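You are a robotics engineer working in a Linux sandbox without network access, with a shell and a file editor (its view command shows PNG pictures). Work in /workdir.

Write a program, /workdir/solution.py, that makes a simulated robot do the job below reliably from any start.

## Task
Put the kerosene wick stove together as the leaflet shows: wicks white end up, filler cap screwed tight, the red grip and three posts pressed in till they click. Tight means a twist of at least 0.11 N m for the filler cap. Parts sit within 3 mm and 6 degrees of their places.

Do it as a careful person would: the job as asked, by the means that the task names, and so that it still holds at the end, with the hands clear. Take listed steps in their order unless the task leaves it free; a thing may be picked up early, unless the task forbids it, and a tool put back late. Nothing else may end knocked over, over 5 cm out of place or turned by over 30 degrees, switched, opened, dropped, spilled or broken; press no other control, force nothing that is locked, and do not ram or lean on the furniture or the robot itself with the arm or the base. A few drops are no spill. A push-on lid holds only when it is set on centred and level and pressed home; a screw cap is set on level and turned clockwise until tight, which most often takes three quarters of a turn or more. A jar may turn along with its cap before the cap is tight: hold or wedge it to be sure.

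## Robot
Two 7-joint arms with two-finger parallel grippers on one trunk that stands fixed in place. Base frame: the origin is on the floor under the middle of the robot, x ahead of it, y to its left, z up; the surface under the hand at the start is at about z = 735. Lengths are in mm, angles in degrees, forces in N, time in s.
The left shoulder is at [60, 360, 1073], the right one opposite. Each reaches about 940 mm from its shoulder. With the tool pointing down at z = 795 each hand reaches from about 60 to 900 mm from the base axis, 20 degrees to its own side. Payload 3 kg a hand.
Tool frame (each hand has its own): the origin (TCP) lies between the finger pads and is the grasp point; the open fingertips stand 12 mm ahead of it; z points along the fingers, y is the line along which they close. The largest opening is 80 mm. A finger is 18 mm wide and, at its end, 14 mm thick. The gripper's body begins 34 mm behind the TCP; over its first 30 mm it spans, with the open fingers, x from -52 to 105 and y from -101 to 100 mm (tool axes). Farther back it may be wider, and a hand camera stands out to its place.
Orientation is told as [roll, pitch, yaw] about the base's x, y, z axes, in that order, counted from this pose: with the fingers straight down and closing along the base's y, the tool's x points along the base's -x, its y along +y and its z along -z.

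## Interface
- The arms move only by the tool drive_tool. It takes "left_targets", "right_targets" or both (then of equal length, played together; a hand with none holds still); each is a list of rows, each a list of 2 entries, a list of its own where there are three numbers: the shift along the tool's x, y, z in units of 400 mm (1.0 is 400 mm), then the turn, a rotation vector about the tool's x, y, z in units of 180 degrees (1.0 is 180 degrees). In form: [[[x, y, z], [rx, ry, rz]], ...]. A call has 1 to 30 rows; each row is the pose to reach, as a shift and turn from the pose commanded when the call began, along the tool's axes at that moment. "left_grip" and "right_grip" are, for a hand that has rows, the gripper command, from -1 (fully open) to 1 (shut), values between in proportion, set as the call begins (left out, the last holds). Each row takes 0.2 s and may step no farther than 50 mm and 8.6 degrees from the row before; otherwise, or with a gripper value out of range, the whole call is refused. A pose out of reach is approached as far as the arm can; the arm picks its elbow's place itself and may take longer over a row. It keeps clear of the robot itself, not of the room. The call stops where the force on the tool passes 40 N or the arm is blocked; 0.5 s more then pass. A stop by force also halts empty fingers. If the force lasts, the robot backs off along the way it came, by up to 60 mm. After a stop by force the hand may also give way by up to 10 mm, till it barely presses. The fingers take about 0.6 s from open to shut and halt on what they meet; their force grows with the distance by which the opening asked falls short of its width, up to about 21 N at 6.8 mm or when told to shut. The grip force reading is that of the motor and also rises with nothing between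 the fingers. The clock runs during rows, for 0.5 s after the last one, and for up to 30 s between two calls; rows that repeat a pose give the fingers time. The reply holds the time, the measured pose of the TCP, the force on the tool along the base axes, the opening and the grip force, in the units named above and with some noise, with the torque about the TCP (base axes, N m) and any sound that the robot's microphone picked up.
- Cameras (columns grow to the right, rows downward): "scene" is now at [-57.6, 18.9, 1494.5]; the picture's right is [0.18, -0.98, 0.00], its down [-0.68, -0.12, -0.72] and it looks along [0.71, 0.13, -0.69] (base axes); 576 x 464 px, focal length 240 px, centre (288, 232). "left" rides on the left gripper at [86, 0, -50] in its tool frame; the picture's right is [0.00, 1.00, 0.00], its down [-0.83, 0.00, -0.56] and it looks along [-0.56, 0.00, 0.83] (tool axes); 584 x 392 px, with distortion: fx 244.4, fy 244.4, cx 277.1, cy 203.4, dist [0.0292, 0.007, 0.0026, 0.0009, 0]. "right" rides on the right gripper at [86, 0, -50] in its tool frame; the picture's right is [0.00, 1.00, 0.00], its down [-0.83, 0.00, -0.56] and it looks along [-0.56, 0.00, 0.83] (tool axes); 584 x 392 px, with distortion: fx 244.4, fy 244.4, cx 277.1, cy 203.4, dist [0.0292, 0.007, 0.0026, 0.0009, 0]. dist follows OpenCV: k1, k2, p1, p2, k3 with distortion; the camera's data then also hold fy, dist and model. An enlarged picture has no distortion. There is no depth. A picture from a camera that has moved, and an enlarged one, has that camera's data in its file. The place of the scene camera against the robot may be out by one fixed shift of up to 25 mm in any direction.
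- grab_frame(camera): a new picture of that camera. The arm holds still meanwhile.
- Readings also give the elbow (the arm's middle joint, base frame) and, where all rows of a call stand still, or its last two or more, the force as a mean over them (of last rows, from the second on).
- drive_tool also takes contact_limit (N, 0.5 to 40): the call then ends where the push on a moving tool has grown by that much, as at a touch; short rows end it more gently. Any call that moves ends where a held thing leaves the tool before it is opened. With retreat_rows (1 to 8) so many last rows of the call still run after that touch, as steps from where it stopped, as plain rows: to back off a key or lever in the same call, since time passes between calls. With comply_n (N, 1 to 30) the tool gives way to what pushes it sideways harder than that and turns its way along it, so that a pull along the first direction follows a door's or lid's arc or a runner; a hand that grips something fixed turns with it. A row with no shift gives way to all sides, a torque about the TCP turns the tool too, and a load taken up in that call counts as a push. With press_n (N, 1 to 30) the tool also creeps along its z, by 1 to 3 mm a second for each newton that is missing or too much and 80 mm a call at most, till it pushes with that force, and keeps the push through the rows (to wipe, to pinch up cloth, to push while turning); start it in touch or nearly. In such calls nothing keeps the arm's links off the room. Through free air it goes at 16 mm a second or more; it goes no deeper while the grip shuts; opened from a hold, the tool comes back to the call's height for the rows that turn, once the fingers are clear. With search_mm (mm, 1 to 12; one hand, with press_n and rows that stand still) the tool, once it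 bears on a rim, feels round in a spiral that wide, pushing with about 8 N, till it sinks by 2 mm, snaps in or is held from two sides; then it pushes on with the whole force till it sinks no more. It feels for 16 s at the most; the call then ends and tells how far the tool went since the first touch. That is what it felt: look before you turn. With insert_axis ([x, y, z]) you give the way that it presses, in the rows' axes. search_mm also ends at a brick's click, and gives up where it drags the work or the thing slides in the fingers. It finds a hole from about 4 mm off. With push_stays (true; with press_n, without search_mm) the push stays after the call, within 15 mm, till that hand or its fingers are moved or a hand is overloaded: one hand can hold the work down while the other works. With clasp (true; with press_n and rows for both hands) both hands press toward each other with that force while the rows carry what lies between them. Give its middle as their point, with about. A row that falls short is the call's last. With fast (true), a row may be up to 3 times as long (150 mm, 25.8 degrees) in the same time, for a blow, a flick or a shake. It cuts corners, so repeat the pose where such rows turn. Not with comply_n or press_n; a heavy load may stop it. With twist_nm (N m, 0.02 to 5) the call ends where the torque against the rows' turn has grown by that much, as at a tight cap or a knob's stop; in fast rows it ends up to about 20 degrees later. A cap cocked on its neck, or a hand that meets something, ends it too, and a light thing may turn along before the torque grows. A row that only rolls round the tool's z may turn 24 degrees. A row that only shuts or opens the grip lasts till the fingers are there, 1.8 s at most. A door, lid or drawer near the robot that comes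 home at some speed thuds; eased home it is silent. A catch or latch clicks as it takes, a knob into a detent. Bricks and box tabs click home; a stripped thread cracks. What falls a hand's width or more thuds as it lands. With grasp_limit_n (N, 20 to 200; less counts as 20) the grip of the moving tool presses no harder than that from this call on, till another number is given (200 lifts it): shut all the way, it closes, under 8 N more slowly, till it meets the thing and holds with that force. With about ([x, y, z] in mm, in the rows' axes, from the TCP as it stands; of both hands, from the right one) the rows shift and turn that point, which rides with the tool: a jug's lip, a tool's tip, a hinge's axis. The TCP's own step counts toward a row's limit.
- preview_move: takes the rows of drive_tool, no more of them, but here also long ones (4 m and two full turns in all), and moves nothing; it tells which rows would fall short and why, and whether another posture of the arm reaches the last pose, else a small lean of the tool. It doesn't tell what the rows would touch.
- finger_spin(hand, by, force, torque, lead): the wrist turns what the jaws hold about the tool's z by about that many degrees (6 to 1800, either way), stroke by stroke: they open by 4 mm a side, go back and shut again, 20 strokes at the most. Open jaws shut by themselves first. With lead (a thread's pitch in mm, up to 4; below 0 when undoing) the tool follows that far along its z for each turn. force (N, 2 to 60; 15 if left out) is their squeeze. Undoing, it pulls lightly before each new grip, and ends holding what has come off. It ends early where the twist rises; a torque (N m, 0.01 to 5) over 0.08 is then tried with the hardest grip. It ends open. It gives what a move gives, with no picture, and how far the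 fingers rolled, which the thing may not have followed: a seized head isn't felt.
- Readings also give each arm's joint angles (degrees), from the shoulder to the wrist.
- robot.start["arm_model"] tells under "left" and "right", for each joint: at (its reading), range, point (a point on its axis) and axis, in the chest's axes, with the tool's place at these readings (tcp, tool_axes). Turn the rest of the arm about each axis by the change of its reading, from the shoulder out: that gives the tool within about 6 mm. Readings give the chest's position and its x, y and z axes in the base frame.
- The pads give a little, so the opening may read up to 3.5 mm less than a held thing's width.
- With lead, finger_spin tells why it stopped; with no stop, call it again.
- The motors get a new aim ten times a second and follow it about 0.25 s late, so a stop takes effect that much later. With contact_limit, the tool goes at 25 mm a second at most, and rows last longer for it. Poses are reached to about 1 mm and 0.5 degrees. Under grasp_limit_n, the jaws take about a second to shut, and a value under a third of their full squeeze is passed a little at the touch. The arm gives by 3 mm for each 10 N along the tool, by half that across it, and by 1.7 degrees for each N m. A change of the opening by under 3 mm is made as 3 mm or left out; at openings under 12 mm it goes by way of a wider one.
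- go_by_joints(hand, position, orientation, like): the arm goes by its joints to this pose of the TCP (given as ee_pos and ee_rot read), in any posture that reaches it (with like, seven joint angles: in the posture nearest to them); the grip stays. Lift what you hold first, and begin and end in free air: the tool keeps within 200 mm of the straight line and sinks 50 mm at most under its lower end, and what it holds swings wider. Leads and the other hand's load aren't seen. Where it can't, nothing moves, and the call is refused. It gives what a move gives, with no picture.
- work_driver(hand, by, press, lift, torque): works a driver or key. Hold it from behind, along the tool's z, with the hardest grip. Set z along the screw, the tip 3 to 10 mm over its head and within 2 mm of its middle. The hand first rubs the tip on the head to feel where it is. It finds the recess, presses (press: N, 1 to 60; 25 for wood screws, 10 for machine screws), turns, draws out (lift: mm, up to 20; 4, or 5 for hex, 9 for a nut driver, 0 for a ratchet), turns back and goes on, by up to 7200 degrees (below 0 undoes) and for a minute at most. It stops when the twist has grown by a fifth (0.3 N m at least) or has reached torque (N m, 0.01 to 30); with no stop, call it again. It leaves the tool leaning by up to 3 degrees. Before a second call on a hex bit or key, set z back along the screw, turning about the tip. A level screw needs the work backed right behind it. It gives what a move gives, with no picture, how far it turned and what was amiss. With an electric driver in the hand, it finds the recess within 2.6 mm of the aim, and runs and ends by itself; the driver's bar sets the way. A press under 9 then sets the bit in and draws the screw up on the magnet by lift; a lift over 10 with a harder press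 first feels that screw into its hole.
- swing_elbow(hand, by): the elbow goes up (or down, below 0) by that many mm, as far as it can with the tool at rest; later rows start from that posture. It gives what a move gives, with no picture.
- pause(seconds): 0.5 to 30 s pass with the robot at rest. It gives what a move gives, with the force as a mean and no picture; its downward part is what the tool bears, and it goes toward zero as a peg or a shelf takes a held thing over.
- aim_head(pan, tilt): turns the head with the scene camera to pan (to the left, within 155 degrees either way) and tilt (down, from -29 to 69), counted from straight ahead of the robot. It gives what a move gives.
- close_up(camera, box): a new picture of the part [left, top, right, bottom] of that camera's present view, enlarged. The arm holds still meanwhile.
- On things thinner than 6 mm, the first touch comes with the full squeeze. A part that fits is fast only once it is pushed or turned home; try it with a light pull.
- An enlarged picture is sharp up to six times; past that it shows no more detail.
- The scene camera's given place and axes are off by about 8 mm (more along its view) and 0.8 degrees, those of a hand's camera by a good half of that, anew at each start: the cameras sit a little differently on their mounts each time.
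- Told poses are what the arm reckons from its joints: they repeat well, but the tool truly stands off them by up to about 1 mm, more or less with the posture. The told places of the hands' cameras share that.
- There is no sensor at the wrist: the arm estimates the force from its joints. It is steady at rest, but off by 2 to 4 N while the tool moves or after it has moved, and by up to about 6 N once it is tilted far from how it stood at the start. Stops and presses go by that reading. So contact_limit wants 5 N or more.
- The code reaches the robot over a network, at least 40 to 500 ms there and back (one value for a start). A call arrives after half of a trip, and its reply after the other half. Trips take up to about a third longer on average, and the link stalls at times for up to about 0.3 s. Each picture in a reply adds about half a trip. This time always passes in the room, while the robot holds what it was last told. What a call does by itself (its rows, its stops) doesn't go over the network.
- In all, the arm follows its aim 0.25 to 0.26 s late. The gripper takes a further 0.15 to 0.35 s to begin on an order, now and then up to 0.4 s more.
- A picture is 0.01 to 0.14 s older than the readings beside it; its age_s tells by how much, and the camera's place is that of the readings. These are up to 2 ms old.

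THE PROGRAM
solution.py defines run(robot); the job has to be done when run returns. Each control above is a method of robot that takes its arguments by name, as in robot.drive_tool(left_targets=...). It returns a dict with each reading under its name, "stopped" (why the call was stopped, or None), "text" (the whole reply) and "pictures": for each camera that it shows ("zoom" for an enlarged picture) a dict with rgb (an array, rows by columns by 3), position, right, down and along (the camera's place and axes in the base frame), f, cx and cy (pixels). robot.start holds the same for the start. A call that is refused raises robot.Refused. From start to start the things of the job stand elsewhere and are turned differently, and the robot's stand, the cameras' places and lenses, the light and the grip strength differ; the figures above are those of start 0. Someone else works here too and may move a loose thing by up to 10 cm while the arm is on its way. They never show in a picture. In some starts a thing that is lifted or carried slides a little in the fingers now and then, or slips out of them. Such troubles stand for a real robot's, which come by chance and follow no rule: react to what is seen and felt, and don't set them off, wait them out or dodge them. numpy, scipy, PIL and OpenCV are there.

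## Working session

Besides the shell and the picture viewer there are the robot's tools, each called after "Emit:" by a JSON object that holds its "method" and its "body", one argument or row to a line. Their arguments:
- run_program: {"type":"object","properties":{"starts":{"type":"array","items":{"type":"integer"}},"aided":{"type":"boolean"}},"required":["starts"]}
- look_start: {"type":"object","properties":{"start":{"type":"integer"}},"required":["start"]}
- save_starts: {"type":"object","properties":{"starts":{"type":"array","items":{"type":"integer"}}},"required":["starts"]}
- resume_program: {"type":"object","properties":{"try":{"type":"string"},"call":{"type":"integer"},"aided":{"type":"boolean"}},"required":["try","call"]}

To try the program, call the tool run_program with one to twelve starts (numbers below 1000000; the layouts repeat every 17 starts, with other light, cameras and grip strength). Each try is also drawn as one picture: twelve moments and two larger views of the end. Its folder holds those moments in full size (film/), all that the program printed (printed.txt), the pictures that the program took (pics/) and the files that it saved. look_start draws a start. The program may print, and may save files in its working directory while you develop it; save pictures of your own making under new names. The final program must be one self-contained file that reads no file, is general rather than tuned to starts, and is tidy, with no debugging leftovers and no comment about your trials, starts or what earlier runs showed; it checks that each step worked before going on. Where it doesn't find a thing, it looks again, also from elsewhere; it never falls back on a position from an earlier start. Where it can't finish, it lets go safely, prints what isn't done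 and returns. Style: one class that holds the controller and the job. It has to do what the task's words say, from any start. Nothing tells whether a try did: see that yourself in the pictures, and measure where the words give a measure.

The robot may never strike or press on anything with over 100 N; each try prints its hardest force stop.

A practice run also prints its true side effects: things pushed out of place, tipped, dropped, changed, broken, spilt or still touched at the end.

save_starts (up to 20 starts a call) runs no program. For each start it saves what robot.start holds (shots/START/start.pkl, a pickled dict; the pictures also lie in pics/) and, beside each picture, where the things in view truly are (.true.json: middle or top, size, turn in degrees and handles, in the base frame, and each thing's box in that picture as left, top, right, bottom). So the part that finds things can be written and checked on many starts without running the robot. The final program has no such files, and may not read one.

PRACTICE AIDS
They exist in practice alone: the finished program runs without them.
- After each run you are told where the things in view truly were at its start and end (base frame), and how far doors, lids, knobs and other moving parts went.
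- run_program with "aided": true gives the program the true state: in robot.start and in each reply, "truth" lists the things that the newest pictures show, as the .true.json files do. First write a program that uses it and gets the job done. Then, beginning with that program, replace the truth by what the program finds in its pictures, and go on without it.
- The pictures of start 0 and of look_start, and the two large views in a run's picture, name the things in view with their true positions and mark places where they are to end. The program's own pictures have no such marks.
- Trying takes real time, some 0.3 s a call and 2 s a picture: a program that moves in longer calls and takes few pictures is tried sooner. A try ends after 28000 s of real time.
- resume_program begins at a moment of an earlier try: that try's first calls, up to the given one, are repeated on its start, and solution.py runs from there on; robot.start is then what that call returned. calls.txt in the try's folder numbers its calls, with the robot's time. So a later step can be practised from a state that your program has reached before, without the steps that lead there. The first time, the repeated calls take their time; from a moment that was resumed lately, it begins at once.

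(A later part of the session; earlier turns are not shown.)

```bash
cd /workdir && cat src/c_vision.py
```

```text
# --------------------------------------------------------------------------------- vision

def outline(edges, eyes):
    """For each eye (in the thing's frame): edge points, their tangents, and which face the eye."""
    centres, radii, faces = edges[:, :3], edges[:, 3], edges[:, 6]
    x, y, z = np.moveaxis(eyes[:, None, :].astype(np.float32) - centres, -1, 0)
    away = np.hypot(x, y) + 1e-6
    cos = np.minimum(np.abs(radii) / away, 1)
    sin = np.sqrt(1 - cos * cos) * np.sign(radii)
    side = faces == 0
    wx = np.where(side, (cos * x - sin * y) / away, edges[:, 4])
    wy = np.where(side, (cos * y + sin * x) / away, edges[:, 5])
    points = centres + np.stack([wx, wy, 0 * wx], -1) * np.abs(radii)[:, None]
    tangents = np.stack([-wy * ~side, wx * ~side, side + 0 * wx], -1)
    flank = (wx * x + wy * y > radii) & (faces != 2)
    return points, tangents, np.where(side, cos < 0.5, flank | (z * faces > 0))


def blocked(tubes, points, eye):
    """Which points the tubes hide from the eye; all in the same frame."""
    start, ray = points - tubes[:, None, :3], eye - points + 1e-6
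    height, radius, bore = tubes.T[3:, :, None]
    ends = np.clip([(z - start[..., 2]) / ray[:, 2] for z in (0.2, height - 0.2)], 0, 1)
    first, last, start, ray = ends.min(0), ends.max(0), start[..., :2], ray[:, :2]
    nearest = np.clip(-np.sum(start * ray, -1) / np.sum(ray * ray, -1), first, last)
    radii = length(start + np.stack([nearest, first, last])[..., None] * ray)
    return ((last > first) & (radii[0] < radius - 0.2) & (radii.max(0) > bore + 0.2)).any(0)


def pixels(view, points):
    """Where points, given in the camera's frame, show in its picture."""
    return points[..., :2] / np.maximum(points[..., 2:], 1) * view.focal + view.centre


def sample(image, places):
    """Values of an image at places (any shape x 2); zero outside of it."""
    flat = places.reshape(-1, 2).astype(np.float32)
    rows = np.pad(flat, ((0, -len(flat) % 1024 or 1024), (0, 0))).reshape(-1, 1024, 2)
    values = cv2.remap(image, rows, None, cv2.INTER_LINEAR).reshape(-1, *image.shape[2:])
    return values[:len(flat)].reshape(places.shape[:-1] + image.shape[2:])


def in_sight(view, points, others=()):
    """Where points of the room show in a view, and which of them nothing hides."""
    local = carry(inverse(view.camera), points)
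    places = pixels(view, local)
    shown = sample(view.range, places) > np.abs(local[..., 2])
    for other in others:
        frame = inverse(other.pose)
        local, eye = carry(frame, points[shown]), spot(frame @ view.camera)
        bounds = np.array([[0, 0, -1, other.form.height + 2, other.form.radius + 1, -1]])
        hidden = blocked(bounds, local, eye)
        if hidden.any():
            hidden[hidden] = blocked(other.form.tubes, local[hidden], eye)
            shown[shown] = ~hidden
    return places, shown


def hide(view, things):
    """The same view, with its range of sight ending just before the things."""
    local = carry(inverse(view.camera), skin_of(things))
    places = np.round(pixels(view, local)).astype(int)
    inside = np.all((places >= 0) & (places < view.range.shape[::-1]), 1) & (local[:, 2] > 0)
    depth = np.full_like(view.range, np.inf)
    np.minimum.at(depth, tuple(places[inside].T[::-1]), local[inside, 2].astype(np.float32) - 1)
    depth = np.minimum(view.range, cv2.erode(depth, np.ones((3, 3))))
    return SimpleNamespace(**{**vars(view), "range": depth})


def masked(view, points):
    """The same view, with its range of sight ending before the hull round some points."""
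    local, depth = carry(inverse(view.camera), points), view.range.copy()
    local = local[local[:, 2] > 15]
    corners = cv2.convexHull(np.round(pixels(view, local)).astype(np.int32))
    cv2.fillConvexPoly(depth, corners, float(local[:, 2].min()))
    cv2.polylines(depth, [corners], True, float(local[:, 2].min()), 7)
    return SimpleNamespace(**{**vars(view), "range": np.minimum(view.range, depth)})


def visible_edges(thing, view, others):
    """The thing's edge points in sight, where they show, and their directions in the picture."""
    eye = spot(inverse(thing.pose) @ view.camera)
    points, tangents, facing = (a[0] for a in outline(thing.form.edges, eye[None]))
    points, tangents = points[facing], tangents[facing]
    places, shown = in_sight(view, carry(thing.pose, points), others)
    points, places = points[shown], places[shown]
    ahead = pixels(view, carry(inverse(view.camera) @ thing.pose, points + 0.1 * tangents[shown]))
    return points, places, unit(ahead - places)


def edge_field(image):
    """Per pixel, the doubled direction of the edge there; its length goes from 0 to 1."""
    gx, gy = (cv2.Sobel(image, -1, *d) / 8 for d in ((1, 0), (0, 1)))
    xx, yy, xy = ((a * b).mean(2) for a, b in ((gx, gx), (gy, gy), (gx, gy)))
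    strongest = cv2.dilate(xx + yy, np.ones((5, 5)))
    return np.dstack([yy - xx, -2 * xy]) / (strongest + 2.5 ** 2)[..., None]


def agreement(values, x, y):
    """How well values of the edge field agree with edges in the directions x, y."""
    return (values[..., 0] * (x * x - y * y) + values[..., 1] * 2 * x * y) / (x * x + y * y + 1e-9)


def edge_share(form, poses, views, blur, most=None):
    """For each pose, the share of the form's edges that the views show within blur (mm)."""
    edges = form.edges[::len(form.edges) // most + 1] if most else form.edges
    sums, counts = np.zeros((2, len(poses)))
    for view in views:
        frame = inverse(view.camera).astype(np.float32)
        middles = carry(frame, spot(poses) + axis_of(poses) * form.height / 2)
        inside = np.flatnonzero(sample(view.range, pixels(view, middles)))
        if not len(inside):
            continue
        sigma = np.clip(blur * view.focal / np.median(middles[inside, 2]), 0.3, 8)
        field = np.dstack([cv2.GaussianBlur(view.field, (0, 0), sigma), view.range])
        for some in np.array_split(inside, len(inside) * len(edges) // 50000 + 1):
            local = frame @ poses[some].astype(np.float32)
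            eyes = -np.einsum("nij,ni->nj", local[:, :3, :3], spot(local))
            points, tangents, facing = outline(edges, eyes)
            points, tangents = carry(local, points), tangents @ local[:, :3, :3].swapaxes(1, 2)
            ways = tangents[..., :2] * points[..., 2:] - points[..., :2] * tangents[..., 2:]
            values = sample(field, pixels(view, points))
            weights = facing & (values[..., 2] > np.abs(points[..., 2]))
            sums[some] += np.sum(agreement(values, ways[..., 0], ways[..., 1]) * weights, 1)
            counts[some] += np.sum(weights, 1)
    return sums / (counts + 0.5 * len(edges))


def white_of(lens, opening):
    """The colour cast of a hand camera, from how it shows the light grey roots of the fingers."""
    points = grid([11], np.outer((1, -1), opening / 2 + np.arange(9, 16, 2)).ravel(), (-16, -20, -24))
    colours = sample(lens.image, pixels(lens, carry(inverse(lens.place), points))) + 4
    return np.clip(np.median(colours / colours[:, 1:2], 0), 0.8, 1.25)


def colour_share(colour, points, views, unseen=0.0):
    """For each group of points (groups x points x 3), the share that the views show in a colour."""
    sums, counts = np.zeros((2,) + points.shape[:2])
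    for view in views:
        places, shown = in_sight(view, points)
        red, green, blue = (sample(view.image, places[shown]) + 4).T
        warm, yellow = np.log(red / green), np.log(green / blue)
        grey = ramp(np.abs(warm) + np.abs(yellow), 0.34, 0.22)
        sums[shown] += {"red": ramp(warm, 0.4, 0.6), "grey": grey,
                        "brass": ramp(yellow, 0.42, 0.58) * ramp(warm, 0.68, 0.53),
                        "white": grey * ramp(green / view.brightness, 0.8, 1.1)}[colour]
        counts += shown
    return (sums.sum(1) + unseen / 2) / (counts.sum(1) + 1 / 2)


def paint_share(form, poses, views):
    """For each pose, how far the views show the form's colours where they belong (0 to 1)."""
    shares = np.ones(len(poses))
    for colour, points in form.paint.items():
        share = colour_share(colour, carry(poses, points), views, 0.5)
        shares *= ramp(share, 0.3, 0.95) if colour == "red" else ramp(share, 0.1, 0.45)
    return shares


def evidence(thing, views, others=(), slack=0.7):
    """How well the views show a thing within slack (mm) of its pose, from 0 to 1, and how many
    whole outlines of it they should show."""
    values = [np.zeros(0)]
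    for view in views:
        _, places, along = visible_edges(thing, view, [*others, thing])
        reach = slack * view.focal / length(middle(thing) - spot(view.camera))
        across = np.multiply.outer(spread(-reach, reach, 0.6), along[:, ::-1] * (1, -1))
        values.append(agreement(sample(view.field, places + across), *along.T).max(0))
    values = np.concatenate(values)
    return values.sum() / max(len(values), 1), len(values) / len(thing.form.edges)


def belief(thing, views, slack=0.8):
    share, seen = evidence(thing, views, (), slack)
    return share * seen / (seen + 0.4) * paint_share(thing.form, thing.pose[None], views)[0]


def turned_over(thing):
    return make(thing.kind, thing.pose @ rise(thing.form.height) @ turn(X, 180), thing.form)


def marks_share(thing, views):
    return evidence(make(thing.kind, thing.pose, thing.form.marks), views, [thing])[0]


def match(thing, view, others, reach):
    """Finds the picture's edges within reach (mm) of the thing's own.

    Gives the edge points in the thing's frame, their normals in the picture, where the edges lie
    along those, and how strong they are.
    """
    points, places, along = visible_edges(thing, view, [*others, thing])
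    normals = along[:, ::-1] * (1, -1)
    depths = carry(inverse(view.camera) @ thing.pose, points)[:, 2]
    span = np.maximum(reach * view.focal / depths, 1.5)
    widest = int(span.max(initial=0) + 2)
    steps = spread(-widest, widest, 0.5)
    lines = places[:, None] + steps[:, None] * normals[:, None]
    profile = sum(sample(view.image, lines + k * along[:, None]) for k in (-1.5, 0, 1.5)) / 3
    slope = length(profile[:, 2:] - profile[:, :-2]) / 3 ** 0.5
    left, peak, right, steps = slope[:, :-2], slope[:, 1:-1], slope[:, 2:], steps[2:-2]
    strength = peak ** 2 / (peak ** 2 + 5.0 ** 2) * ((peak >= left) & (peak > right))
    strength *= np.abs(steps) <= span[:, None]
    best = np.argmax(strength * np.sqrt(peak) * np.exp(-(steps / span[:, None]) ** 2), 1)
    left, peak, right, strength = (a[np.arange(len(best)), best]
                                   for a in (left, peak, right, strength))
    rest = np.clip(0.25 * (right - left) / (2 * peak - left - right + 1e-6), -0.25, 0.25)
    return SimpleNamespace(points=points, normals=normals, strength=strength,
                           edges=np.sum(places * normals, 1) + steps[best] + rest)


def misfit(found, thing, view):
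    """How far (mm) the matched edges lie off, and how that changes with a small motion of the
    thing and of the camera, each in its own frame."""
    local = inverse(view.camera) @ thing.pose
    points = carry(local, found.points)
    errors = np.sum(pixels(view, points) * found.normals, 1) - found.edges
    pull = np.c_[found.normals, -np.sum(found.normals * points[:, :2], 1) / points[:, 2]]
    own = pull @ local[:3, :3]
    return (errors * points[:, 2] / view.focal,
            np.c_[own, np.radians(np.cross(found.points, own))],
            -np.c_[pull, np.radians(np.cross(points, pull))])


def doubt(thing, shifts, turns, axes=None):
    """The weight of what is known of a pose, given how far it may shift along and turn about the
    axes of another pose, or else about its middle along the room's axes."""
    to_axes = inverse(motion(middle(thing)) if axes is None else axes) @ thing.pose
    rotation = to_axes[:3, :3]
    lever = np.radians(np.cross(spot(to_axes), rotation.T).T)
    rows = np.block([[rotation, lever], [np.zeros((3, 3)), rotation]]) / np.r_[shifts, turns][:, None]
    return rows.T @ rows + np.diag([0, 0, 0, 0, 0, 0 if thing.form.period else 1e4])


def standing(thing, shift):
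    return doubt(thing, (shift, shift, 0.01), (0.01, 0.01, 10))


def adjust(things, doubts, views, others, reaches, mounts=None, first=None):
    """Moves the things, and the cameras on their mounts if given, till the edges agree.

    Each round matches edges within one of the reaches; first may give the matches to begin with.
    """
    hands, count = sorted({view.hand for view in views}) if mounts else [], len(things)
    known = block_diag(*doubts, *[np.diag(np.repeat([5.0, 0.5], 3) ** -2)] * len(hands))
    total = np.concatenate([np.zeros(6 * count)]
                           + [np.r_[spot(mounts[h]), rotation_of(mounts[h])] for h in hands])
    for reach in reaches:
        matches = first or [(i, view, match(thing, view, others, reach))
                            for i, thing in enumerate(things) for view in views]
        for scale in (50, 5, 1, 0.4) if first else (0.4 * reach,) * 3:
            matrix, vector = known.copy(), known @ total
            for i, view, found in (m for m in matches if len(m[2].points)):
                errors, by_thing, by_camera = misfit(found, things[i], view)
                blocks = [i] + [count + k for k, hand in enumerate(hands) if hand == view.hand]
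                columns = np.add.outer(6 * np.array(blocks), np.arange(6)).ravel()
                slopes = np.c_[by_thing, by_camera][:, :len(columns)]
                weighted = slopes.T * found.strength / (1 + (errors / scale) ** 2) / 0.7 ** 2
                matrix[np.ix_(columns, columns)] += weighted @ slopes
                vector[columns] += weighted @ errors
            steps = -np.linalg.solve(matrix, vector).reshape(-1, 6)
            total += steps.ravel()
            for thing, step in zip(things, steps):
                thing.pose = thing.pose @ motion(step[:3], step[3:])
            for hand, step in zip(hands, steps[count:]):
                mounts[hand] = mounts[hand] @ motion(step[:3], step[3:])
            for view in views if mounts else ():
                view.camera = view.told @ mounts[view.hand]
        first = None


def locate(kind, pose, view, stages):
    """Finds an upright thing near a pose in the view of a camera that isn't calibrated yet.

    Each stage searches a span with a step, at some turns.
    """
    thing = make(kind, pose)
    for span, step, yaws in [*stages, (2, 0.7, range(-2, 3))]:
        x, y, yaw = grid(spread(-span, span, step), spread(-span, span, step), yaws).T
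        poses = motion(np.c_[x, y, 0 * x]) @ thing.pose @ turn(Z, yaw)
        scores = edge_share(thing.form, poses, [view], step / 2.5) * (1 - np.hypot(x, y) / 1000)
        thing.pose = poses[np.argmax(scores)]
    adjust([thing], [doubt(thing, (5, 5, 5), (1, 1, 2))], [view], [], (2, 1.2, 0.8))
    share, seen = evidence(thing, [view])
    return thing if share > 0.4 and seen > 0.3 else None


def guesses(form, ground, tilt, views, count):
    """The likeliest poses of a thing that has this tilt and rests over one of the ground's points."""
    leaning = turn(Y, tilt) @ rise(-form.height / 2)
    middles = ground.points - carry(leaning, form.hull)[:, 2].min() * Z
    if form.paint:
        colour, points = list(form.paint.items())[0 if tilt else -1]
        centred = tilt and not form.period or colour == "red"
        probes = middles[:, None] + (0 if centred else carry(leaning, points))
        shares = colour_share(colour, probes, views)
        likeliest = np.argsort(-shares)[:600 if tilt and colour != "grey" else 4000]
        middles = middles[likeliest[shares[likeliest] > 0.15]]
    turned = turn(Z, np.arange(0, 360 if tilt % 180 else (form.period or 0) % 360 or 1, 15)) @ leaning
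    poses = (motion(middles)[:, None] @ turned).reshape(-1, 4, 4)
    for most, keep in ((14, 30000), (24 + int(form.radius), 3000)):
        if len(poses) > keep or keep == 3000:
            scores = edge_share(form, poses, views, 1.2 + form.radius / 40, most)
            best = np.argsort(-scores)[:keep]
            poses, scores = poses[best], scores[best]
    points = carry(poses, form.hull[::len(form.hull) // 60])
    buried = np.mean(points[..., 2] < ground.tops[cells(points)] - 28, 1) > 0.08 + 3 / form.radius
    poses = poses[np.argsort(-scores * paint_share(form, poses, views) * ~buried)]
    features = np.c_[spot(poses @ rise(form.height / 2)), 15 * axis_of(poses)]
    return poses[apart(features, 8 + form.radius / 5, count)]


def rested(form, poses, ground):
    """The poses lifted out of the bench, or let down onto what is under them."""
    sunk, afloat = -headroom(ground.bench, poses, form.hull), headroom(ground.tops, poses, form.hull)
    return rise(np.maximum(sunk, 0) - np.maximum(afloat, 0)) @ poses


def polish(form, poses, leaning, ground, views, random):
    """Improves each pose by trying smaller and smaller changes, and tells how good it then is.

    Only the leaning ones may change their tilt.
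    """
    def best(trials, blur, most=None):
        flat = rested(form, trials.reshape(-1, 4, 4), ground)
        scores = edge_share(form, flat, views, blur, most) * paint_share(form, flat, views)
        chosen = scores.reshape(len(trials), -1).argmax(1) + trials.shape[1] * np.arange(len(trials))
        return flat[chosen], scores[chosen]

    size = (len(poses), 40)
    for scale in (2.5, 2.0, 1.6, 1.2, 0.9, 0.6):
        if form.period and scale >= 2:
            poses, _ = best(poses[:, None] @ turn(Z, np.arange(0, form.period, 2)), 0.6 * scale)
        steps = random.normal(0, scale, size + (6,)) * (random.random(size + (6,)) < 0.6)
        steps[:, 0] = steps[~leaning, :, 2:5] = 0
        pivots = motion(spot(poses[:, None] @ rise(form.height * random.integers(0, 2, size))))
        turns = np.degrees(steps[..., 3:] * 2 / np.hypot(form.height, 2 * form.radius))
        changes = pivots @ motion(steps[..., :3], turns) @ inverse(pivots)
        poses, scores = best(changes @ poses[:, None], 0.6 * scale, 100)
    return poses, scores


def candidates(model, ground, tilts, views, count, random):
    """Well matched copies of a thing of which there are so many, the most believable first.

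    At a tilt that is no multiple of 90 degrees the thing leans on something, at any angle.
    """
    form, found = model.form, []
    starts = [(pose, leans) for tilt in tilts
              for pose in guesses(form, ground, tilt, views, count + (6 if tilt else 20))
              for leans in ([False, True] if tilt == 0 else [tilt % 90 != 0])]
    if not starts or not views:
        return []
    poses, leaning = (np.array(column) for column in zip(*starts))
    poses, scores = polish(form, poses, leaning, ground, views, random)
    for k in np.argsort(-scores)[:4 * count + 6]:
        first, give = make(model.kind, poses[k], form), 8 if leaning[k] else 0.1
        ends = [first, turned_over(first)] if abs(poses[k, 2, 2]) < 0.9 else [first]
        if form.marks:
            ends = [max(ends, key=partial(marks_share, views=views))]
        for thing in ends:
            if scores[k] > 0.6 * scores.max() and belief(thing, views, 1.5) > 0.25:
                known = doubt(thing, (3, 3, give / 10), (give, give, 8))
                adjust([thing], [known], views, [], (1.5, 1))
                unlikely = 0.04 * leaning[k] + 0.1 * (axis_of(thing.pose)[2] < -0.9)
                thing.belief = belief(thing, views) - unlikely
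                found.append(thing)
    return sorted(found, key=lambda thing: -thing.belief)
```

```bash
cd /workdir && cat src/d_plan.py
```

```text
# ------------------------------------------------------------------------------- planning

SHOULDERS = {"left": np.array([60.0, 360, 1073]), "right": np.array([60.0, -360, 1073])}
MID_ROLL = {"left": -45, "right": 45}
REACH = 702  # from the shoulder to the wrist
DOWN = turn(Y, 180)
MAP_CORNER, MAP_SIZE = np.array([380, -800]), (820, 1700)
BODY = np.vstack([
    box((-21, -101, -42), (21, 101, -34), 8), box((-25, -102, -107), (25, 102, -44), 11),
    box((-33, -33, -107), (33, 33, -85), 11), box((-53, -17, -82), (-28, 17, -40), 9),
    box((74, -15, -77), (106, 15, -42), 9), box((25, -7, -94), (80, 7, -64), 11),
    *(polar(49, spread(0, 360, 15), z) for z in spread(-200, -107, 16))])

# Width between the pads, place of the grip seen from above, and the heights that the pads may take.
HOLDS = {
    "red grip": (24, 0 * X, 0, 18.6), "filler cap": (29, 0 * X, 0, 16.8),
    "wick": (11.6, 0 * X, 0, 36), "narrow sleeve": (51.6, 0 * X, 0, 84),
    "wide sleeve": (3, 50.3 * Y, 0, 90), "drum": (3.5, 63.7 * Y, 0, 108),
    "spreader": (15.5, 0 * X, 9.5, 27), "post": (14, 0 * X, 0, 120.8),
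    "pan support": (6, -46 * X, 3, 22.5), "neck": (18.8, 0 * X, 0, 13.2),
}


def finger(opening, side):
    """Points on the tip and on the root of a finger, in the tool's frame."""
    tip, root = box((-9, 0, -5.3), (9, 14, 12.3), 3.6), box((-11, 0, -34), (11, 14, -5.3), 5)
    root[:, 1] += 6 + 6 * ramp(root[:, 2], -5.3, -22) - 6 * ramp(root[:, 2], -12, -5.3)
    return [(points + opening / 2 * Y) * (1, side, 1) for points in (tip, root)]


@cache
def fingers(opening):
    return np.vstack(finger(opening, 1) + finger(opening, -1))


def cells(points):
    found = np.clip(points[..., :2] - MAP_CORNER + 0.5, 0, np.subtract(MAP_SIZE, 1)).astype(int)
    return found[..., 0], found[..., 1]


def room_of(things):
    """Height maps of the things, a cell to a millimetre, by the margin that they keep."""
    heights, points = np.full(MAP_SIZE, TABLE, np.float32), skin_of(things).astype(np.float32)
    np.maximum.at(heights, cells(points), points[:, 2])
    shapes = {1: cv2.MORPH_RECT, 4: cv2.MORPH_ELLIPSE, 9: cv2.MORPH_ELLIPSE, 50: cv2.MORPH_RECT}
    return {margin: cv2.dilate(heights, cv2.getStructuringElement(kind, (2 * margin + 1,) * 2))
            for margin, kind in shapes.items()}


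def ground_of(things, centre, halves, step):
    """What a part may rest on: height maps, and points at each such height round a centre."""
    places = centre[:2] + grid(*(spread(-half, half, step) for half in halves))
    tops, near = room_of(things)[1], np.ones((21, 21))
    bench = np.minimum(tops, BOARD)
    levels = np.stack([cv2.erode(bench, near), cv2.dilate(bench, near), tops])[:, *cells(places)]
    keep = np.r_[[levels[0] > 0], np.diff(levels, axis=0) > 5] & (levels < 900)
    points = np.vstack([np.c_[places, level][mask] for level, mask in zip(levels, keep)])
    return SimpleNamespace(points=points, tops=tops, bench=cv2.erode(bench, near[:7, :7]))


def headroom(heights, poses, points):
    """For each pose, how far its points stay above a height map."""
    points = carry(poses.astype(np.float32), points.astype(np.float32))
    return (points[..., 2] - heights[cells(points)]).min(-1)


def flange(hand, poses):
    """From the shoulder to where the tool's axis meets the wrist."""
    return spot(poses) - 207 * axis_of(poses) - SHOULDERS[hand]


def wrist(hand, poses):
    end, axis = flange(hand, poses), axis_of(poses)
    return end - 88 * unit(end - axis * np.sum(end * axis, -1, keepdims=True))


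def roll(hand, poses):
    """How far the wrist's last joint stands from the middle of its range, roughly."""
    level = motion(rotation=swing(axis_of(poses), -Z)) @ poses
    return wrap(bearing(-level[..., :3, 0]) - bearing(flange(hand, poses)) - MID_ROLL[hand])


def arm_headroom(room, hand, poses):
    joint = wrist(hand, poses)
    points = SHOULDERS[hand] + np.stack([flange(hand, poses), joint, 0.85 * joint, 0.7 * joint])
    return (points[..., 2] - room[50][cells(points)]).min(0) - 65


def safe_height(room, hand, poses, opening, load):
    """The heights at which the arm, the tool and a load that may slide clear everything well."""
    gaps = [headroom(room[9], poses, np.vstack([fingers(opening), BODY])),
            headroom(room[9], poses, load) - 10, arm_headroom(room, hand, poses)]
    return spot(poses)[..., 2] + 12 - np.min(gaps, 0)


def sweep(hand, start, goal, shares, floor=0):
    """Poses on the way between two others: not below the floor, and within the wrist's range."""
    ends = np.array([start, goal])
    yaws = roll(hand, ends) + bearing(flange(hand, ends)) + MID_ROLL[hand]
    mix = np.c_[1 - shares, shares]
    poses = motion(mix @ spot(ends), mix @ swing(-Z, axis_of(ends))) @ turn(Z, mix @ yaws) @ DOWN
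    poses[:, 2, 3] = np.maximum(poses[:, 2, 3], floor)
    joint = wrist(hand, poses)
    beyond = np.maximum(length(joint) - max(REACH, length(wrist(hand, ends)).max()) - 3, 0)
    return motion(-beyond[:, None] * unit(joint * (1, 1, 0))) @ poses


def paced(way, step=42):
    """Rows along a way (a function from shares to poses) that start and end gently."""
    for count in range(2, 200):
        poses = way((1 - np.cos(np.linspace(0, np.pi, count))) / 2)
        moves = inverse(poses[:-1]) @ poses[1:]
        if length(spot(moves)).max() <= step and length(rotation_of(moves)).max() <= 8:
            break
    return poses[1:]


def line(start, goal, shares):
    shift, turning = spot(goal) - spot(start), rotation_of(inverse(start) @ goal)
    return motion(np.outer(shares, shift)) @ start @ motion(rotation=np.outer(shares, turning))


def tool_costs(room, hand, poses, opening, budget=np.inf, slack=False):
    """How awkward each pose of the tool is; infinite if it is out of reach or touches something."""
    stretch, rolled = length(wrist(hand, poses)), np.abs(roll(hand, poses))
    costs = ((angle(axis_of(poses), -Z) / 22) ** 2 + 6 * ramp(stretch, 640, REACH) ** 2
             + 3 * ramp(rolled, 90, 150) ** 2)
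    costs[(stretch > REACH + 5 * slack) | (rolled > 150 + 8 * slack)
          | (arm_headroom(room, hand, poses) < -5 * slack)] = np.inf
    for margin, points, least, weight in (
            (1, fingers(opening), 1 - slack, np.inf), (1 if slack else 4, BODY, 2, np.inf),
            (4, fingers(opening), 3, 3), (9, BODY, 8, 3)):
        left = np.flatnonzero(costs < budget)
        lack = ramp(headroom(room[margin], poses[left], points), least, least - 3)
        costs[left[lack > 0]] += weight * lack[lack > 0]
    return costs


@cache
def grasps_for(kind):
    """Poses of the tool in a part's frame that give a good hold, the best first."""
    width, place, low, high = HOLDS[kind]
    tilt, depth, aside, flip = grid(np.arange(-70, 71, 5.0), (-5, -2, 1, 4, 8, 12, 17),
                                    (0, 5, 8, 10.5), (0, 180) if place.any() else (0,)).T
    offsets = np.c_[aside * np.sign(tilt), 0 * tilt, high - depth]
    poses = motion(place) @ turn(Z, flip) @ motion(offsets, np.outer(tilt, Y)) @ DOWN
    touched = carry(inverse(poses), place + np.outer(np.arange(low, high, 0.5), Z))
    contact = 0.5 * np.sum((np.abs(touched[..., 0]) < 8.5) & (np.abs(touched[..., 2] - 3.5) < 8.8), 1)
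    costs = 6 * ramp(contact, 15, 5) ** 2 + aside / 4 + (17 - depth) / 20
    part, opening = make(kind, motion((750, 0, 900))), width + 12
    room = room_of([part])
    good = ((contact >= 6) & ((aside == 0) | (np.abs(tilt) >= 25) & ~place.any())
            & (headroom(room[1], part.pose @ poses, fingers(opening)) > 1)
            & (headroom(room[4], part.pose @ poses, BODY) > 3))
    least = costs + (tilt / 22) ** 2
    return [SimpleNamespace(pose=poses[k], cost=costs[k], least=least[k], opening=opening)
            for k in np.argsort(least) if good[k]]


def fastening_grasps(kind):
    """Ways to hold the cap for screwing, to hold a post for pressing, or to push on the grip."""
    if kind == "post":
        return [grasp for grasp in grasps_for(kind) if angle(axis_of(grasp.pose), -Z) < 21]
    above, tilts = (9.7, [0]) if kind == "filler cap" else (23, [0, 5, -5, 10, -10, 15, -15])
    return [SimpleNamespace(pose=rise(above) @ turn(Y, tilt) @ DOWN @ rise(-12.3), cost=0,
                            least=(tilt / 22) ** 2, opening=HOLDS[kind][0] + 12) for tilt in tilts]


def spun(form, pose):
    """The poses of a part that look the same, as far as their y axis is about level."""
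    if form.period:
        return pose @ turn(Z, np.arange(0, 360, form.period))
    poses = pose @ turn(Z, bearing(pose[2, :2]) + np.arange(0, 360, 10))
    return poses[np.abs(poses[:, 2, 1]) < 0.26]


def cheapest(room, hands, grasps, sources, targets, shunned, extra=0.0, budget=60.0):
    """The best way to take a part from one of the source poses to one of the target poses.

    Without sources, the part is in the hand already. Poses of the tool near shunned ones cost more.
    """
    def costs_of(hand, poses, opening, limit):
        costs = tool_costs(room, hand, poses, opening, limit)
        for other_hand, pose, penalty in shunned:
            near = length((spot(poses) - spot(pose))[:, :2]) < 15
            alike = ramp(np.einsum("nij,ij->n", poses[:, :3, :3], pose[:3, :3]), 2.4, 2.98)
            costs += penalty * near * alike * (hand == other_hand)
        return costs

    best = None
    for grasp, hand in ((grasp, hand) for grasp in grasps for hand in hands):
        if grasp.least >= budget:
            break
        puts, picks = targets @ grasp.pose, None if sources is None else sources @ grasp.pose
        costs = np.zeros((1, 1)) + grasp.cost
        if picks is not None:
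            costs = costs + costs_of(hand, picks, grasp.opening, budget - grasp.least)[:, None]
            if costs.min() >= budget:
                continue
            costs = costs + np.abs(roll(hand, picks)[:, None] - roll(hand, puts)) / 200
        costs = costs + extra + costs_of(hand, puts, grasp.opening, budget - costs.min())
        source, target = np.unravel_index(np.argmin(costs), costs.shape)
        if costs[source, target] < budget:
            budget = costs[source, target]
            best = SimpleNamespace(
                hand=hand, grasp=grasp, cost=budget, source=source, target=targets[target],
                pick=None if picks is None else picks[source], put=puts[target])
    return best


def free_spots(room, form, origin, count=10):
    """Places on the board with room for a part, the most open and the handiest first."""
    space = cv2.distanceTransform(np.uint8(np.abs(room[1] - BOARD) < 0.5), cv2.DIST_L2, 5)
    space = np.minimum(space - 0.7 * form.radius, cv2.distanceTransform(
        np.uint8(room[1] < BOARD + 0.5), cv2.DIST_L2, 5) - form.radius)[::5, ::5]
    places = np.argwhere(space > 10) * 5 + MAP_CORNER
    far = [np.maximum(length(places - shoulder[:2]) - 750, 0) for shoulder in SHOULDERS.values()]
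    costs = (0.4 * np.minimum(*far) + 0.1 * np.maximum(*far) + 0.02 * length(places - origin[:2])
             - np.minimum(space[space > 10], 25 + form.height / 3))
    places = places[np.argsort(costs)]
    places = places[apart(places, 45, count)]
    return motion(np.c_[places, np.full(len(places), BOARD)])
```

```bash
cd /workdir && sed -n 1,420p src/e_robot.py
```

```text
# -------------------------------------------------------------------------------- the job

PARKED = {"left": motion((430, 500, 1050)) @ DOWN, "right": motion((430, -480, 1050)) @ DOWN}
FASTENED = ("red grip", "filler cap", "post")

# The tilts to search a thing in, one group after the other, and the belief that a find needs.
# Only a find of the first group is trusted from afar.
SEARCHES = {
    "red grip": [([0], 0.48), ([0, 45, 90, 180], 0.3)],
    "filler cap": [([0], 0.44), ([0, 45, 90, 180], 0.3)],
    "spreader": [([0], 0.42), ([0, 35, 145, 180], 0.3)],
    "wick": [([0], 0.37), ([0, 20, 45, 70, 90], 0.26)],
    "post": [([0], 0.35), ([0], 0.28), ([45, 80, 90], 0.4)],
    "pan support": [([0], 0.35), ([0], 0.28), ([180], 0.35)],
    "tank": [([0], 0.35), ([0], 0.29)], "any": [([0], 0.38), ([0, 12], 0.3), ([90], 0.5)],
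}


class StoveBuilder:
    """Drives the arms and does the job. A step that goes wrong raises RuntimeError."""

    def __init__(self, robot):
        self.robot, self.reply, self.heard = robot, robot.start, ""
        self.random = np.random.default_rng(0)
        self.lenses, self.mounts = {}, {}
        for self.hand in ("right", "left"):
            lens = self.lenses[self.hand] = self.view_of(robot.start["pictures"][self.hand])
            lens.place, self.mounts[self.hand] = inverse(self.tool()) @ lens.told, np.eye(4)
            lens.white = white_of(lens, self.reading("opening"))
        self.stove = self.goal = self.held = None
        self.fixtures, self.loose, self.fitted, self.shunned = [], [], [], []
        self.lost = [make(kind, None) for kind, seats in SEATS.items() for _ in seats]
        self.seats = {kind: list(seats) for kind, seats in SEATS.items()}

    # ---- moving

    def call(self, control, **arguments):
        self.reply = {**self.reply, **getattr(self.robot, control)(**arguments)}
        self.heard += self.reply["text"]

    def reading(self, name):
        return np.array(self.reply[f"{self.hand}_{name}"], float)

    def tool(self):
        rotation = Rotation.from_euler("xyz", self.reading("ee_rot"), degrees=True)
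        return motion(self.reading("ee_pos"), rotation.as_rotvec(degrees=True)) @ DOWN

    def rows(self, poses):
        steps = inverse(self.tool()) @ poses
        turns = rotation_of(steps)
        for before, this in zip(turns, turns[1:]):
            if length(this - before) > 180:
                this -= 360 * unit(this)
        rows = np.stack([spot(steps) / 400, turns / 180], 1)
        return {f"{self.hand}_targets": rows.tolist()}

    def drive(self, poses, opening=None, **options):
        """Runs the working hand through the poses, or till it is stopped."""
        if opening is not None:
            options[f"{self.hand}_grip"] = float(np.clip(1 - opening / 40, -1, 1))
        while len(poses):
            turned = length(rotation_of(inverse(self.tool()) @ poses[:30]))
            count = int(np.cumprod(turned < 160).sum())
            self.call("drive_tool", **self.rows(poses[:count]), **options)
            if self.held and not self.holds(self.held.kind):
                part, self.held = self.held, None
                part.pose = self.tool() @ part.in_hand
                self.lose(part)
                raise RuntimeError(f"the {part.kind} slipped out of the fingers")
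            if self.reply["stopped"] or length(spot(self.tool()) - spot(poses[count - 1])) > 7:
                return
            poses = poses[count:]

    def travel(self, poses, opening=None):
        """Drives through free air and makes sure of the arrival."""
        self.drive(poses, opening)
        for _ in range(3):
            miss = inverse(self.tool()) @ poses[-1]
            if self.reply["stopped"] or length(spot(miss)) > 25 or length(rotation_of(miss)) > 15:
                break
            if length(spot(miss)) < 3 and length(rotation_of(miss)) < 1.5:
                return
            self.call("pause", seconds=0.5)
            self.drive(paced(partial(line, self.tool(), poses[-1])))
        self.shunned.append((self.hand, poses[-1], 5))
        raise RuntimeError(self.reply["stopped"] or f"the {self.hand} arm fell short")

    def set_fingers(self, opening):
        self.drive(self.tool()[None], opening)

    def holds(self, kind):
        width = HOLDS[kind][0]
        return max(width - 4.5, 0.45 * width) < self.reading("opening") < width + 3

    def load(self):
        return carry(self.held.in_hand, self.held.form.hull) if self.held else np.zeros((1, 3))

    def above(self, room, pose, opening, least=0):
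        """The pose raised till the hand is clear of all around it, and by the least given."""
        height = safe_height(room, self.hand, pose[None], opening, self.load())[0]
        return rise(max(height - spot(pose)[2], least)) @ pose

    def glide(self, room, goal, opening=None):
        """Goes up, across and down to the goal, no higher than the room asks for."""
        start, widths = self.tool(), {int(self.reading("opening")), int(opening or 0)} - {0}
        way = sweep(self.hand, start, goal, np.linspace(0, 1, 120))
        floor = max(safe_height(room, self.hand, way, w, self.load()).max() for w in widths or [0])
        across = partial(sweep, self.hand, start, goal, floor=floor)
        first, last = across(np.array([0.0, 1.0]))
        if spot(first)[2] > spot(start)[2] + 3:
            self.travel(paced(partial(line, start, first), 25))
        self.travel(np.concatenate([paced(across), paced(partial(line, last, goal))]), opening)

    def lower(self, goal):
        """Goes straight down to the goal or a touch; tells how far above the goal that ended."""
        top = rise(spot(self.tool())[2] - spot(goal)[2]) @ goal
        miss = inverse(self.tool()) @ top
        if length(spot(miss)) > 2 or length(rotation_of(miss)) > 1:
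            self.travel(paced(partial(line, self.tool(), top)))
        for _ in range(2):
            gap = spot(self.tool())[2] - spot(goal)[2]
            heights = np.r_[np.arange(0, 18, 3), np.arange(18, 400, 10)]
            self.drive(rise(heights[heights < max(gap - 2, 1)][::-1]) @ goal, contact_limit=7)
            gap = spot(self.tool())[2] - spot(goal)[2]
            if gap < 4 or self.reading("ft_force")[2] > 5:
                break
        return gap

    def press(self, force, **options):
        down = -self.tool()[2, :3]
        self.drive(np.array([self.tool()] * 8), press_n=force, insert_axis=down.tolist(), **options)

    def use(self, hand):
        """Makes this the working hand, with the other one out of its way."""
        if hand != self.hand:
            self.park()
            self.hand = hand

    def park(self):
        if length(spot(self.tool()) - spot(PARKED[self.hand])) > 10:
            self.glide(self.room(), PARKED[self.hand])

    # ---- seeing

    def things(self):
        return [thing for thing in [self.stove, *self.fixtures, *self.loose]
                if thing and not among(thing, self.lost)]

    def room(self, without=(), plus=()):
        """The height maps of what is known. A lost part might stand anywhere."""
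        room = room_of([thing for thing in self.things() if not among(thing, without)] + [*plus])
        if self.lost:
            tallest = BOARD + max(thing.form.height for thing in self.lost)
            room = {margin: np.maximum(heights, tallest) for margin, heights in room.items()}
        return room

    def lose(self, thing):
        self.loose = [part for part in self.loose if part is not thing]
        self.lost.append(thing)

    def view_of(self, picture, white=1):
        axes = Rotation.from_matrix(np.c_[picture["right"], picture["down"], picture["along"]])
        image = cv2.GaussianBlur(np.float32(picture["rgb"]) / white, (0, 0), 0.7)
        return SimpleNamespace(
            hand=self.hand, told=motion(picture["position"], axes.as_rotvec(degrees=True)),
            focal=float(picture["f"]), centre=np.float32([picture["cx"], picture["cy"]]) - 0.5,
            image=image, field=edge_field(image), brightness=np.median(image[..., 1]),
            range=np.pad(np.full(np.subtract(image.shape[:2], 6), 1500, np.float32), 3))

    def picture(self, target=None, half=None):
        """A view from the working hand: all of it, or a half width (mm) round a target."""
        lens, tool = self.lenses[self.hand], self.tool()
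        size = np.array(lens.range.shape[::-1]) / 2
        centre, halves = size, size - 0.5
        if half:
            local = carry(inverse(tool @ lens.place), target[None])[0]
            halves = halves * min(half * lens.focal / local[2] / size[0], 1)
            centre = np.clip(pixels(lens, local), halves + 0.1, 2 * size - halves - 0.1)
        self.call("close_up", camera=self.hand, box=np.r_[centre - halves, centre + halves].tolist())
        view = self.view_of(self.reply["pictures"]["zoom"], lens.white)
        view.camera = view.told @ self.mounts[self.hand]
        for points in (part for side in (1, -1) for part in finger(self.reading("opening"), side)):
            view = masked(view, carry(tool, points))
        return view

    def past_load(self, view):
        """The view without what the held part covers."""
        if not self.held:
            return view
        self.held.pose = self.tool() @ self.held.in_hand
        if self.held.kind == "pan support":
            return hide(view, [self.held])
        return masked(view, carry(self.held.pose, self.held.form.hull))

    def look(self, target, heading, slant, distance, half=None):
        """Pictures a target from about that distance, looking that way, that far off the vertical.

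        Gives a list of one view, or of none if the hand can't get to any such place.
        """
        room, opening = self.room(), self.reading("opening") if self.held else 80
        yaw, pitch, off, scale = grid(range(0, 360, 10), range(-30, 31, 10), (-8, 4, 16),
                                      (0.85, 1, 1.2, 1.5)).T
        poses = turn(Z, yaw) @ turn(Y, pitch) @ DOWN
        cameras = poses @ self.lenses[self.hand].place
        sights = axis_of(cameras @ turn(X, off))
        poses = motion(target - sights * (distance * scale)[:, None] - spot(cameras)) @ poses
        costs = (angle(sights, polar(np.tan(np.radians(slant)), heading, -1)) + np.abs(pitch) / 5
                 + np.abs(off - 4) / 5 + 40 * np.abs(scale - 1))
        fit = ((length(wrist(self.hand, poses)) < REACH - 8) & (np.abs(roll(self.hand, poses)) < 145)
               & (angle(axis_of(poses), flange(self.hand, poses)) > 30))
        for some in np.array_split(poses[fit][np.argsort(costs[fit])[:1600]], 8):
            heights = safe_height(room, self.hand, some, int(opening), self.load())
            for pose in some[heights < spot(some)[:, 2]][:9:3]:
                if self.in_reach([pose]):
                    self.glide(room, pose, None if self.held else opening)
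                    return [self.past_load(self.picture(target, half))]
        return []

    def in_reach(self, stops):
        """Asks the robot whether the working hand can pass through these poses in turn."""
        stops = [self.tool(), *stops]
        poses = [sweep(self.hand, a, b, np.arange(1, 6) / 5) for a, b in zip(stops, stops[1:])]
        try:
            answer = self.robot.preview_move(**self.rows(np.concatenate(poses)))
        except self.robot.Refused:
            return False
        return "fall short" not in answer["text"]

    def calibrate(self, thing, target, viewpoints):
        """Finds how the working hand's camera truly sits, from views all round a known thing."""
        views, first = [], []
        for view in (view for where in viewpoints for view in self.look(target, *where)):
            if seen := locate(thing.kind, thing.pose, view, [(22, 2, [0])]):
                views.append(view)
                first.append((0, view, match(seen, view, [], 0.8)))
        if len(views) < 3:
            raise RuntimeError(f"the {thing.kind} can't be seen well")
        adjust([thing], [standing(thing, 20)], views, [], (0.8, 1.2, 0.9, 0.8), self.mounts, first)
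        return views

    def find_landmark(self, kind, hand, expected, stages):
        """Finds the tank or the racks roughly."""
        self.use(hand)
        for aside, heading in ((0, 0), (120, 0), (-120, 0), (0, 40), (0, -40)):
            for view in self.look(expected + aside * Y, heading, 30, 400):
                if thing := locate(kind, motion(expected), view, stages):
                    return make(kind, motion([*spot(thing.pose)[:2], BOARD])
                                @ turn(Z, bearing(thing.pose[:, 0])))
        raise RuntimeError(f"the {kind} can't be found")

    def survey(self):
        """Calibrates both cameras and finds all that is on the table."""
        self.hand = "right"
        self.stove = tank = self.find_landmark("tank", "left", np.array([850, 130, BOARD]),
                                               [(250, 4, [0]), (4, 2, range(0, 360, 3))])
        self.fixtures = [make("bench", motion(spot(tank.pose) - 62 * X))]
        views = self.calibrate(tank, spot(tank.pose) + 60 * Z, [
            (0, 35, 340, 170), (0, 35, 210, 150), (-80, 30, 260, 150), (80, 30, 260, 150),
            (-160, 15, 240, 150)])
        views += self.sweep_bench(["left"], 0, 20)
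        racks = self.find_landmark("racks", "right", spot(self.fixtures[0].pose) + RACKS,
                                   [(120, 2.5, [0])])
        views += self.calibrate(racks, spot(racks.pose) + (20, 0, 15), [
            (0, 10, 330, 260), (0, 35, 240, 260), (-85, 22, 270, 260), (85, 22, 270, 260),
            (170, 15, 280, 260)])
        self.fixtures = [racks, make("bench", racks.pose @ motion(-RACKS))]
        for heading, slant, distance in ((50, 35, 340), (70, 40, 220)):
            views += self.look(spot(tank.pose) + 60 * Z, heading, slant, distance, 160)
        views += self.sweep_bench(["right"], 0, 20)
        for reaches in ((2.5, 1.5, 1), (1.5, 1)):
            things = [tank, racks, *self.loose]
            adjust(things, [standing(t, 5) for t in things], views, things, reaches, self.mounts)
            self.fixtures[1].pose = racks.pose @ motion(-RACKS)
            self.recognise(views)
        while self.lost:
            self.find_lost()

    def sweep_bench(self, hands, heading, slant):
        views = []
        for hand in [self.hand] if self.held else hands:
            self.use(hand)
            for y in (360, 200, 40) if hand == "left" else (-90, -240, -390):
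                views += self.look(spot(self.fixtures[-1].pose) + (-50, y, 0), heading, slant, 340)
        return views

    def find_lost(self):
        """Looks for a lost thing: closely where it was last seen, then wider, then everywhere."""
        thing, hands = self.lost[0], sorted(SHOULDERS, key=lambda hand: hand != self.hand)
        attempt, stage = divmod(thing.searches, 3)
        thing.searches += 1
        if attempt > 3:
            raise LookupError(f"the {thing.kind} can't be found")
        if thing.pose is None or stage == 2:
            thing.searches = 3 * attempt + 3
            views = self.sweep_bench(hands, *[(50, 25), (-50, 25), (0, 5), (0, 40)][attempt])
            self.check_loose(views)
            self.recognise(views)
            return
        place, views = np.array([*middle(thing)[:2], BOARD + 15]), []
        if not self.held:
            self.use(min(hands, key=lambda h: length(place - SHOULDERS[h]) - 120 * (h == self.hand)))
        sides = [(-90, 28), (0, 25), (90, 28)] if stage == 0 else [(130, 20), (0, 5), (-130, 20)]
        for heading, slant in sides:
            views += self.look(place, heading + 25 * attempt, slant, 280, 190 + 150 * stage)
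        self.check_loose(views)
        self.recognise(views, place, 140 + 100 * stage)

    def recognise(self, views, near=None, span=None):
        """Searches the views for the lost things, within a span of a place or all over the table.

        What seems to lie or lean in a search all over stays lost till it was seen from nearby.
        """
        views = [hide(view, [t for t in self.things() if t.kind != "bench"]) for view in views]
        centre, halves = spot(self.fixtures[-1].pose) - 20 * X, (215, 560)
        if span:
            centre, halves = near, (span, span)
        wanted = [thing for thing in self.lost if not span or thing.pose is None
                  or length(middle(thing) - near) < span]
        seen = list(self.loose)
        for kind in sorted({thing.kind for thing in wanted}, key=lambda k: -len(SHAPES[k].skin)):
            missing = [thing for thing in wanted if thing.kind == kind]
            form = missing[0].form
            ground = ground_of(self.things(), centre, halves, min(3 + form.radius / 20, 5))
            ground.points = ground.points[ground.points[:, 0] < spot(self.fixtures[-1].pose)[0] + 158]
            for rank, (tilts, least) in enumerate(SEARCHES.get(kind, SEARCHES["any"])):
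                count = None
                while missing and len(missing) != count:
                    count = len(missing)
                    for found in candidates(missing[0], ground, tilts, views, count, self.random):
                        if missing and found.belief > least and not any(
                                overlap(found, other) for other in seen):
                            missing.sort(key=lambda thing: thing.pose is not None
                                         and -length(middle(thing) - middle(found)))
                            upright = angle(axis_of(found.pose), Z) < 1
                            self.restore(missing.pop(), found, span or upright and rank == 0)
                            seen.append(found)
                            views = [hide(view, [found]) for view in views]

    def restore(self, thing, found, sure):
        thing.pose = found.pose
        if sure:
            thing.searches, self.lost = 0, [other for other in self.lost if other is not thing]
            if thing is not self.stove:
                self.loose.append(thing)

    def check_loose(self, views):
        """Notices loose parts that are no longer where they were."""
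        for part in self.loose:
            share, seen = evidence(part, views, self.things(), 2)
            if seen > 0.5 and share < 0.27:
                self.lose(part)

    def refit(self, thing, view):
        """Corrects a thing's pose from a close view, unless it is hidden, and tells the correction."""
        before = thing.pose
        known = standing(thing, 3) if thing is self.stove else doubt(thing, (2, 2, 0.3), (2, 2, 8))
        adjust([thing], [known], [view], self.things(), (3, 1.5, 0.8))
        share, seen = evidence(thing, [view], self.things())
        hidden = seen < min(0.25, 30 / len(thing.form.edges))
        if hidden or share < 0.3:
            thing.pose = before
        if share < 0.3 and not hidden:
            self.shunned.append((self.hand, self.tool(), 3))
            self.lose(thing)
            raise RuntimeError(f"the {thing.kind} isn't where it was expected")
        return thing.pose @ inverse(before)

    def refit_held(self, view):
        """Finds out how the part sits between the fingers now."""
        part, tool = self.held, self.tool()
        part.pose = tool @ part.in_hand
        known = doubt(part, (0.7, 0.5, 0.7), (0.7, 3, 0.7), tool)
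        adjust([part], [known], [view], [], (2.5, 1.2, 0.7))
        part.in_hand = inverse(tool) @ part.pose

    # ---- planning

    def seat_poses(self, kind, stove):
        return np.concatenate([spun(SHAPES[kind], stove @ motion(seat)) for seat in self.seats[kind]])

    def plan(self, room, parts, targets, extra=0.0, budget=60.0):
        """The best move of one of the parts, or of the held one, to one of the target poses."""
        if self.held:
            grasp = SimpleNamespace(pose=inverse(self.held.in_hand), cost=0, least=0,
                                    opening=HOLDS[self.held.kind][0] + 12)
            move = cheapest(room, [self.hand], [grasp], None, targets, self.shunned, extra, budget)
            owners = parts
        else:
            sources = [spun(part.form, part.pose) for part in parts]
            owners = [part for part, poses in zip(parts, sources) for _ in poses]
            move = cheapest(room, SHOULDERS, grasps_for(parts[0].kind), np.concatenate(sources),
                            targets, self.shunned, extra, budget)
        if move:
            move.part, move.to_seat = owners[move.source], True
        return move

    def plan_aside(self, parts, stove, ghosts=(), without=(), budget=60.0):
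        """The best move to a free spot from which the part can get to its seat later on."""
        form, kind = parts[0].form, parts[0].kind
        room, seats = self.room(without, ghosts), self.seat_poses(kind, stove)
        spots = [spun(form, pose) for pose in free_spots(room, form, middle(parts[0]))]
        onward = [cheapest(room, SHOULDERS, grasps_for(kind), poses, seats, [], budget=20)
                  for poses in spots]
        extra = [(move.cost if move else 30) + rank / 10
                 for rank, move in enumerate(onward) for _ in spots[rank]]
        move = spots and self.plan(self.room(without), parts, np.concatenate(spots),
                                   np.array(extra), budget)
        if move:
            move.to_seat = False
        return move or None

    def plan_move(self, parts, without=()):
        """The best move that takes one of the parts to a seat, at once or by way of a free spot."""
        move = self.plan(self.room(without), parts, self.seat_poses(parts[0].kind, self.stove.pose))
        if move and move.cost < 11 and not move.part.jammed:
            return move
        budget = 60 if self.held else move.cost - 8 if move else 29
        return self.plan_aside(parts, self.stove.pose, (), without, budget) or move
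```

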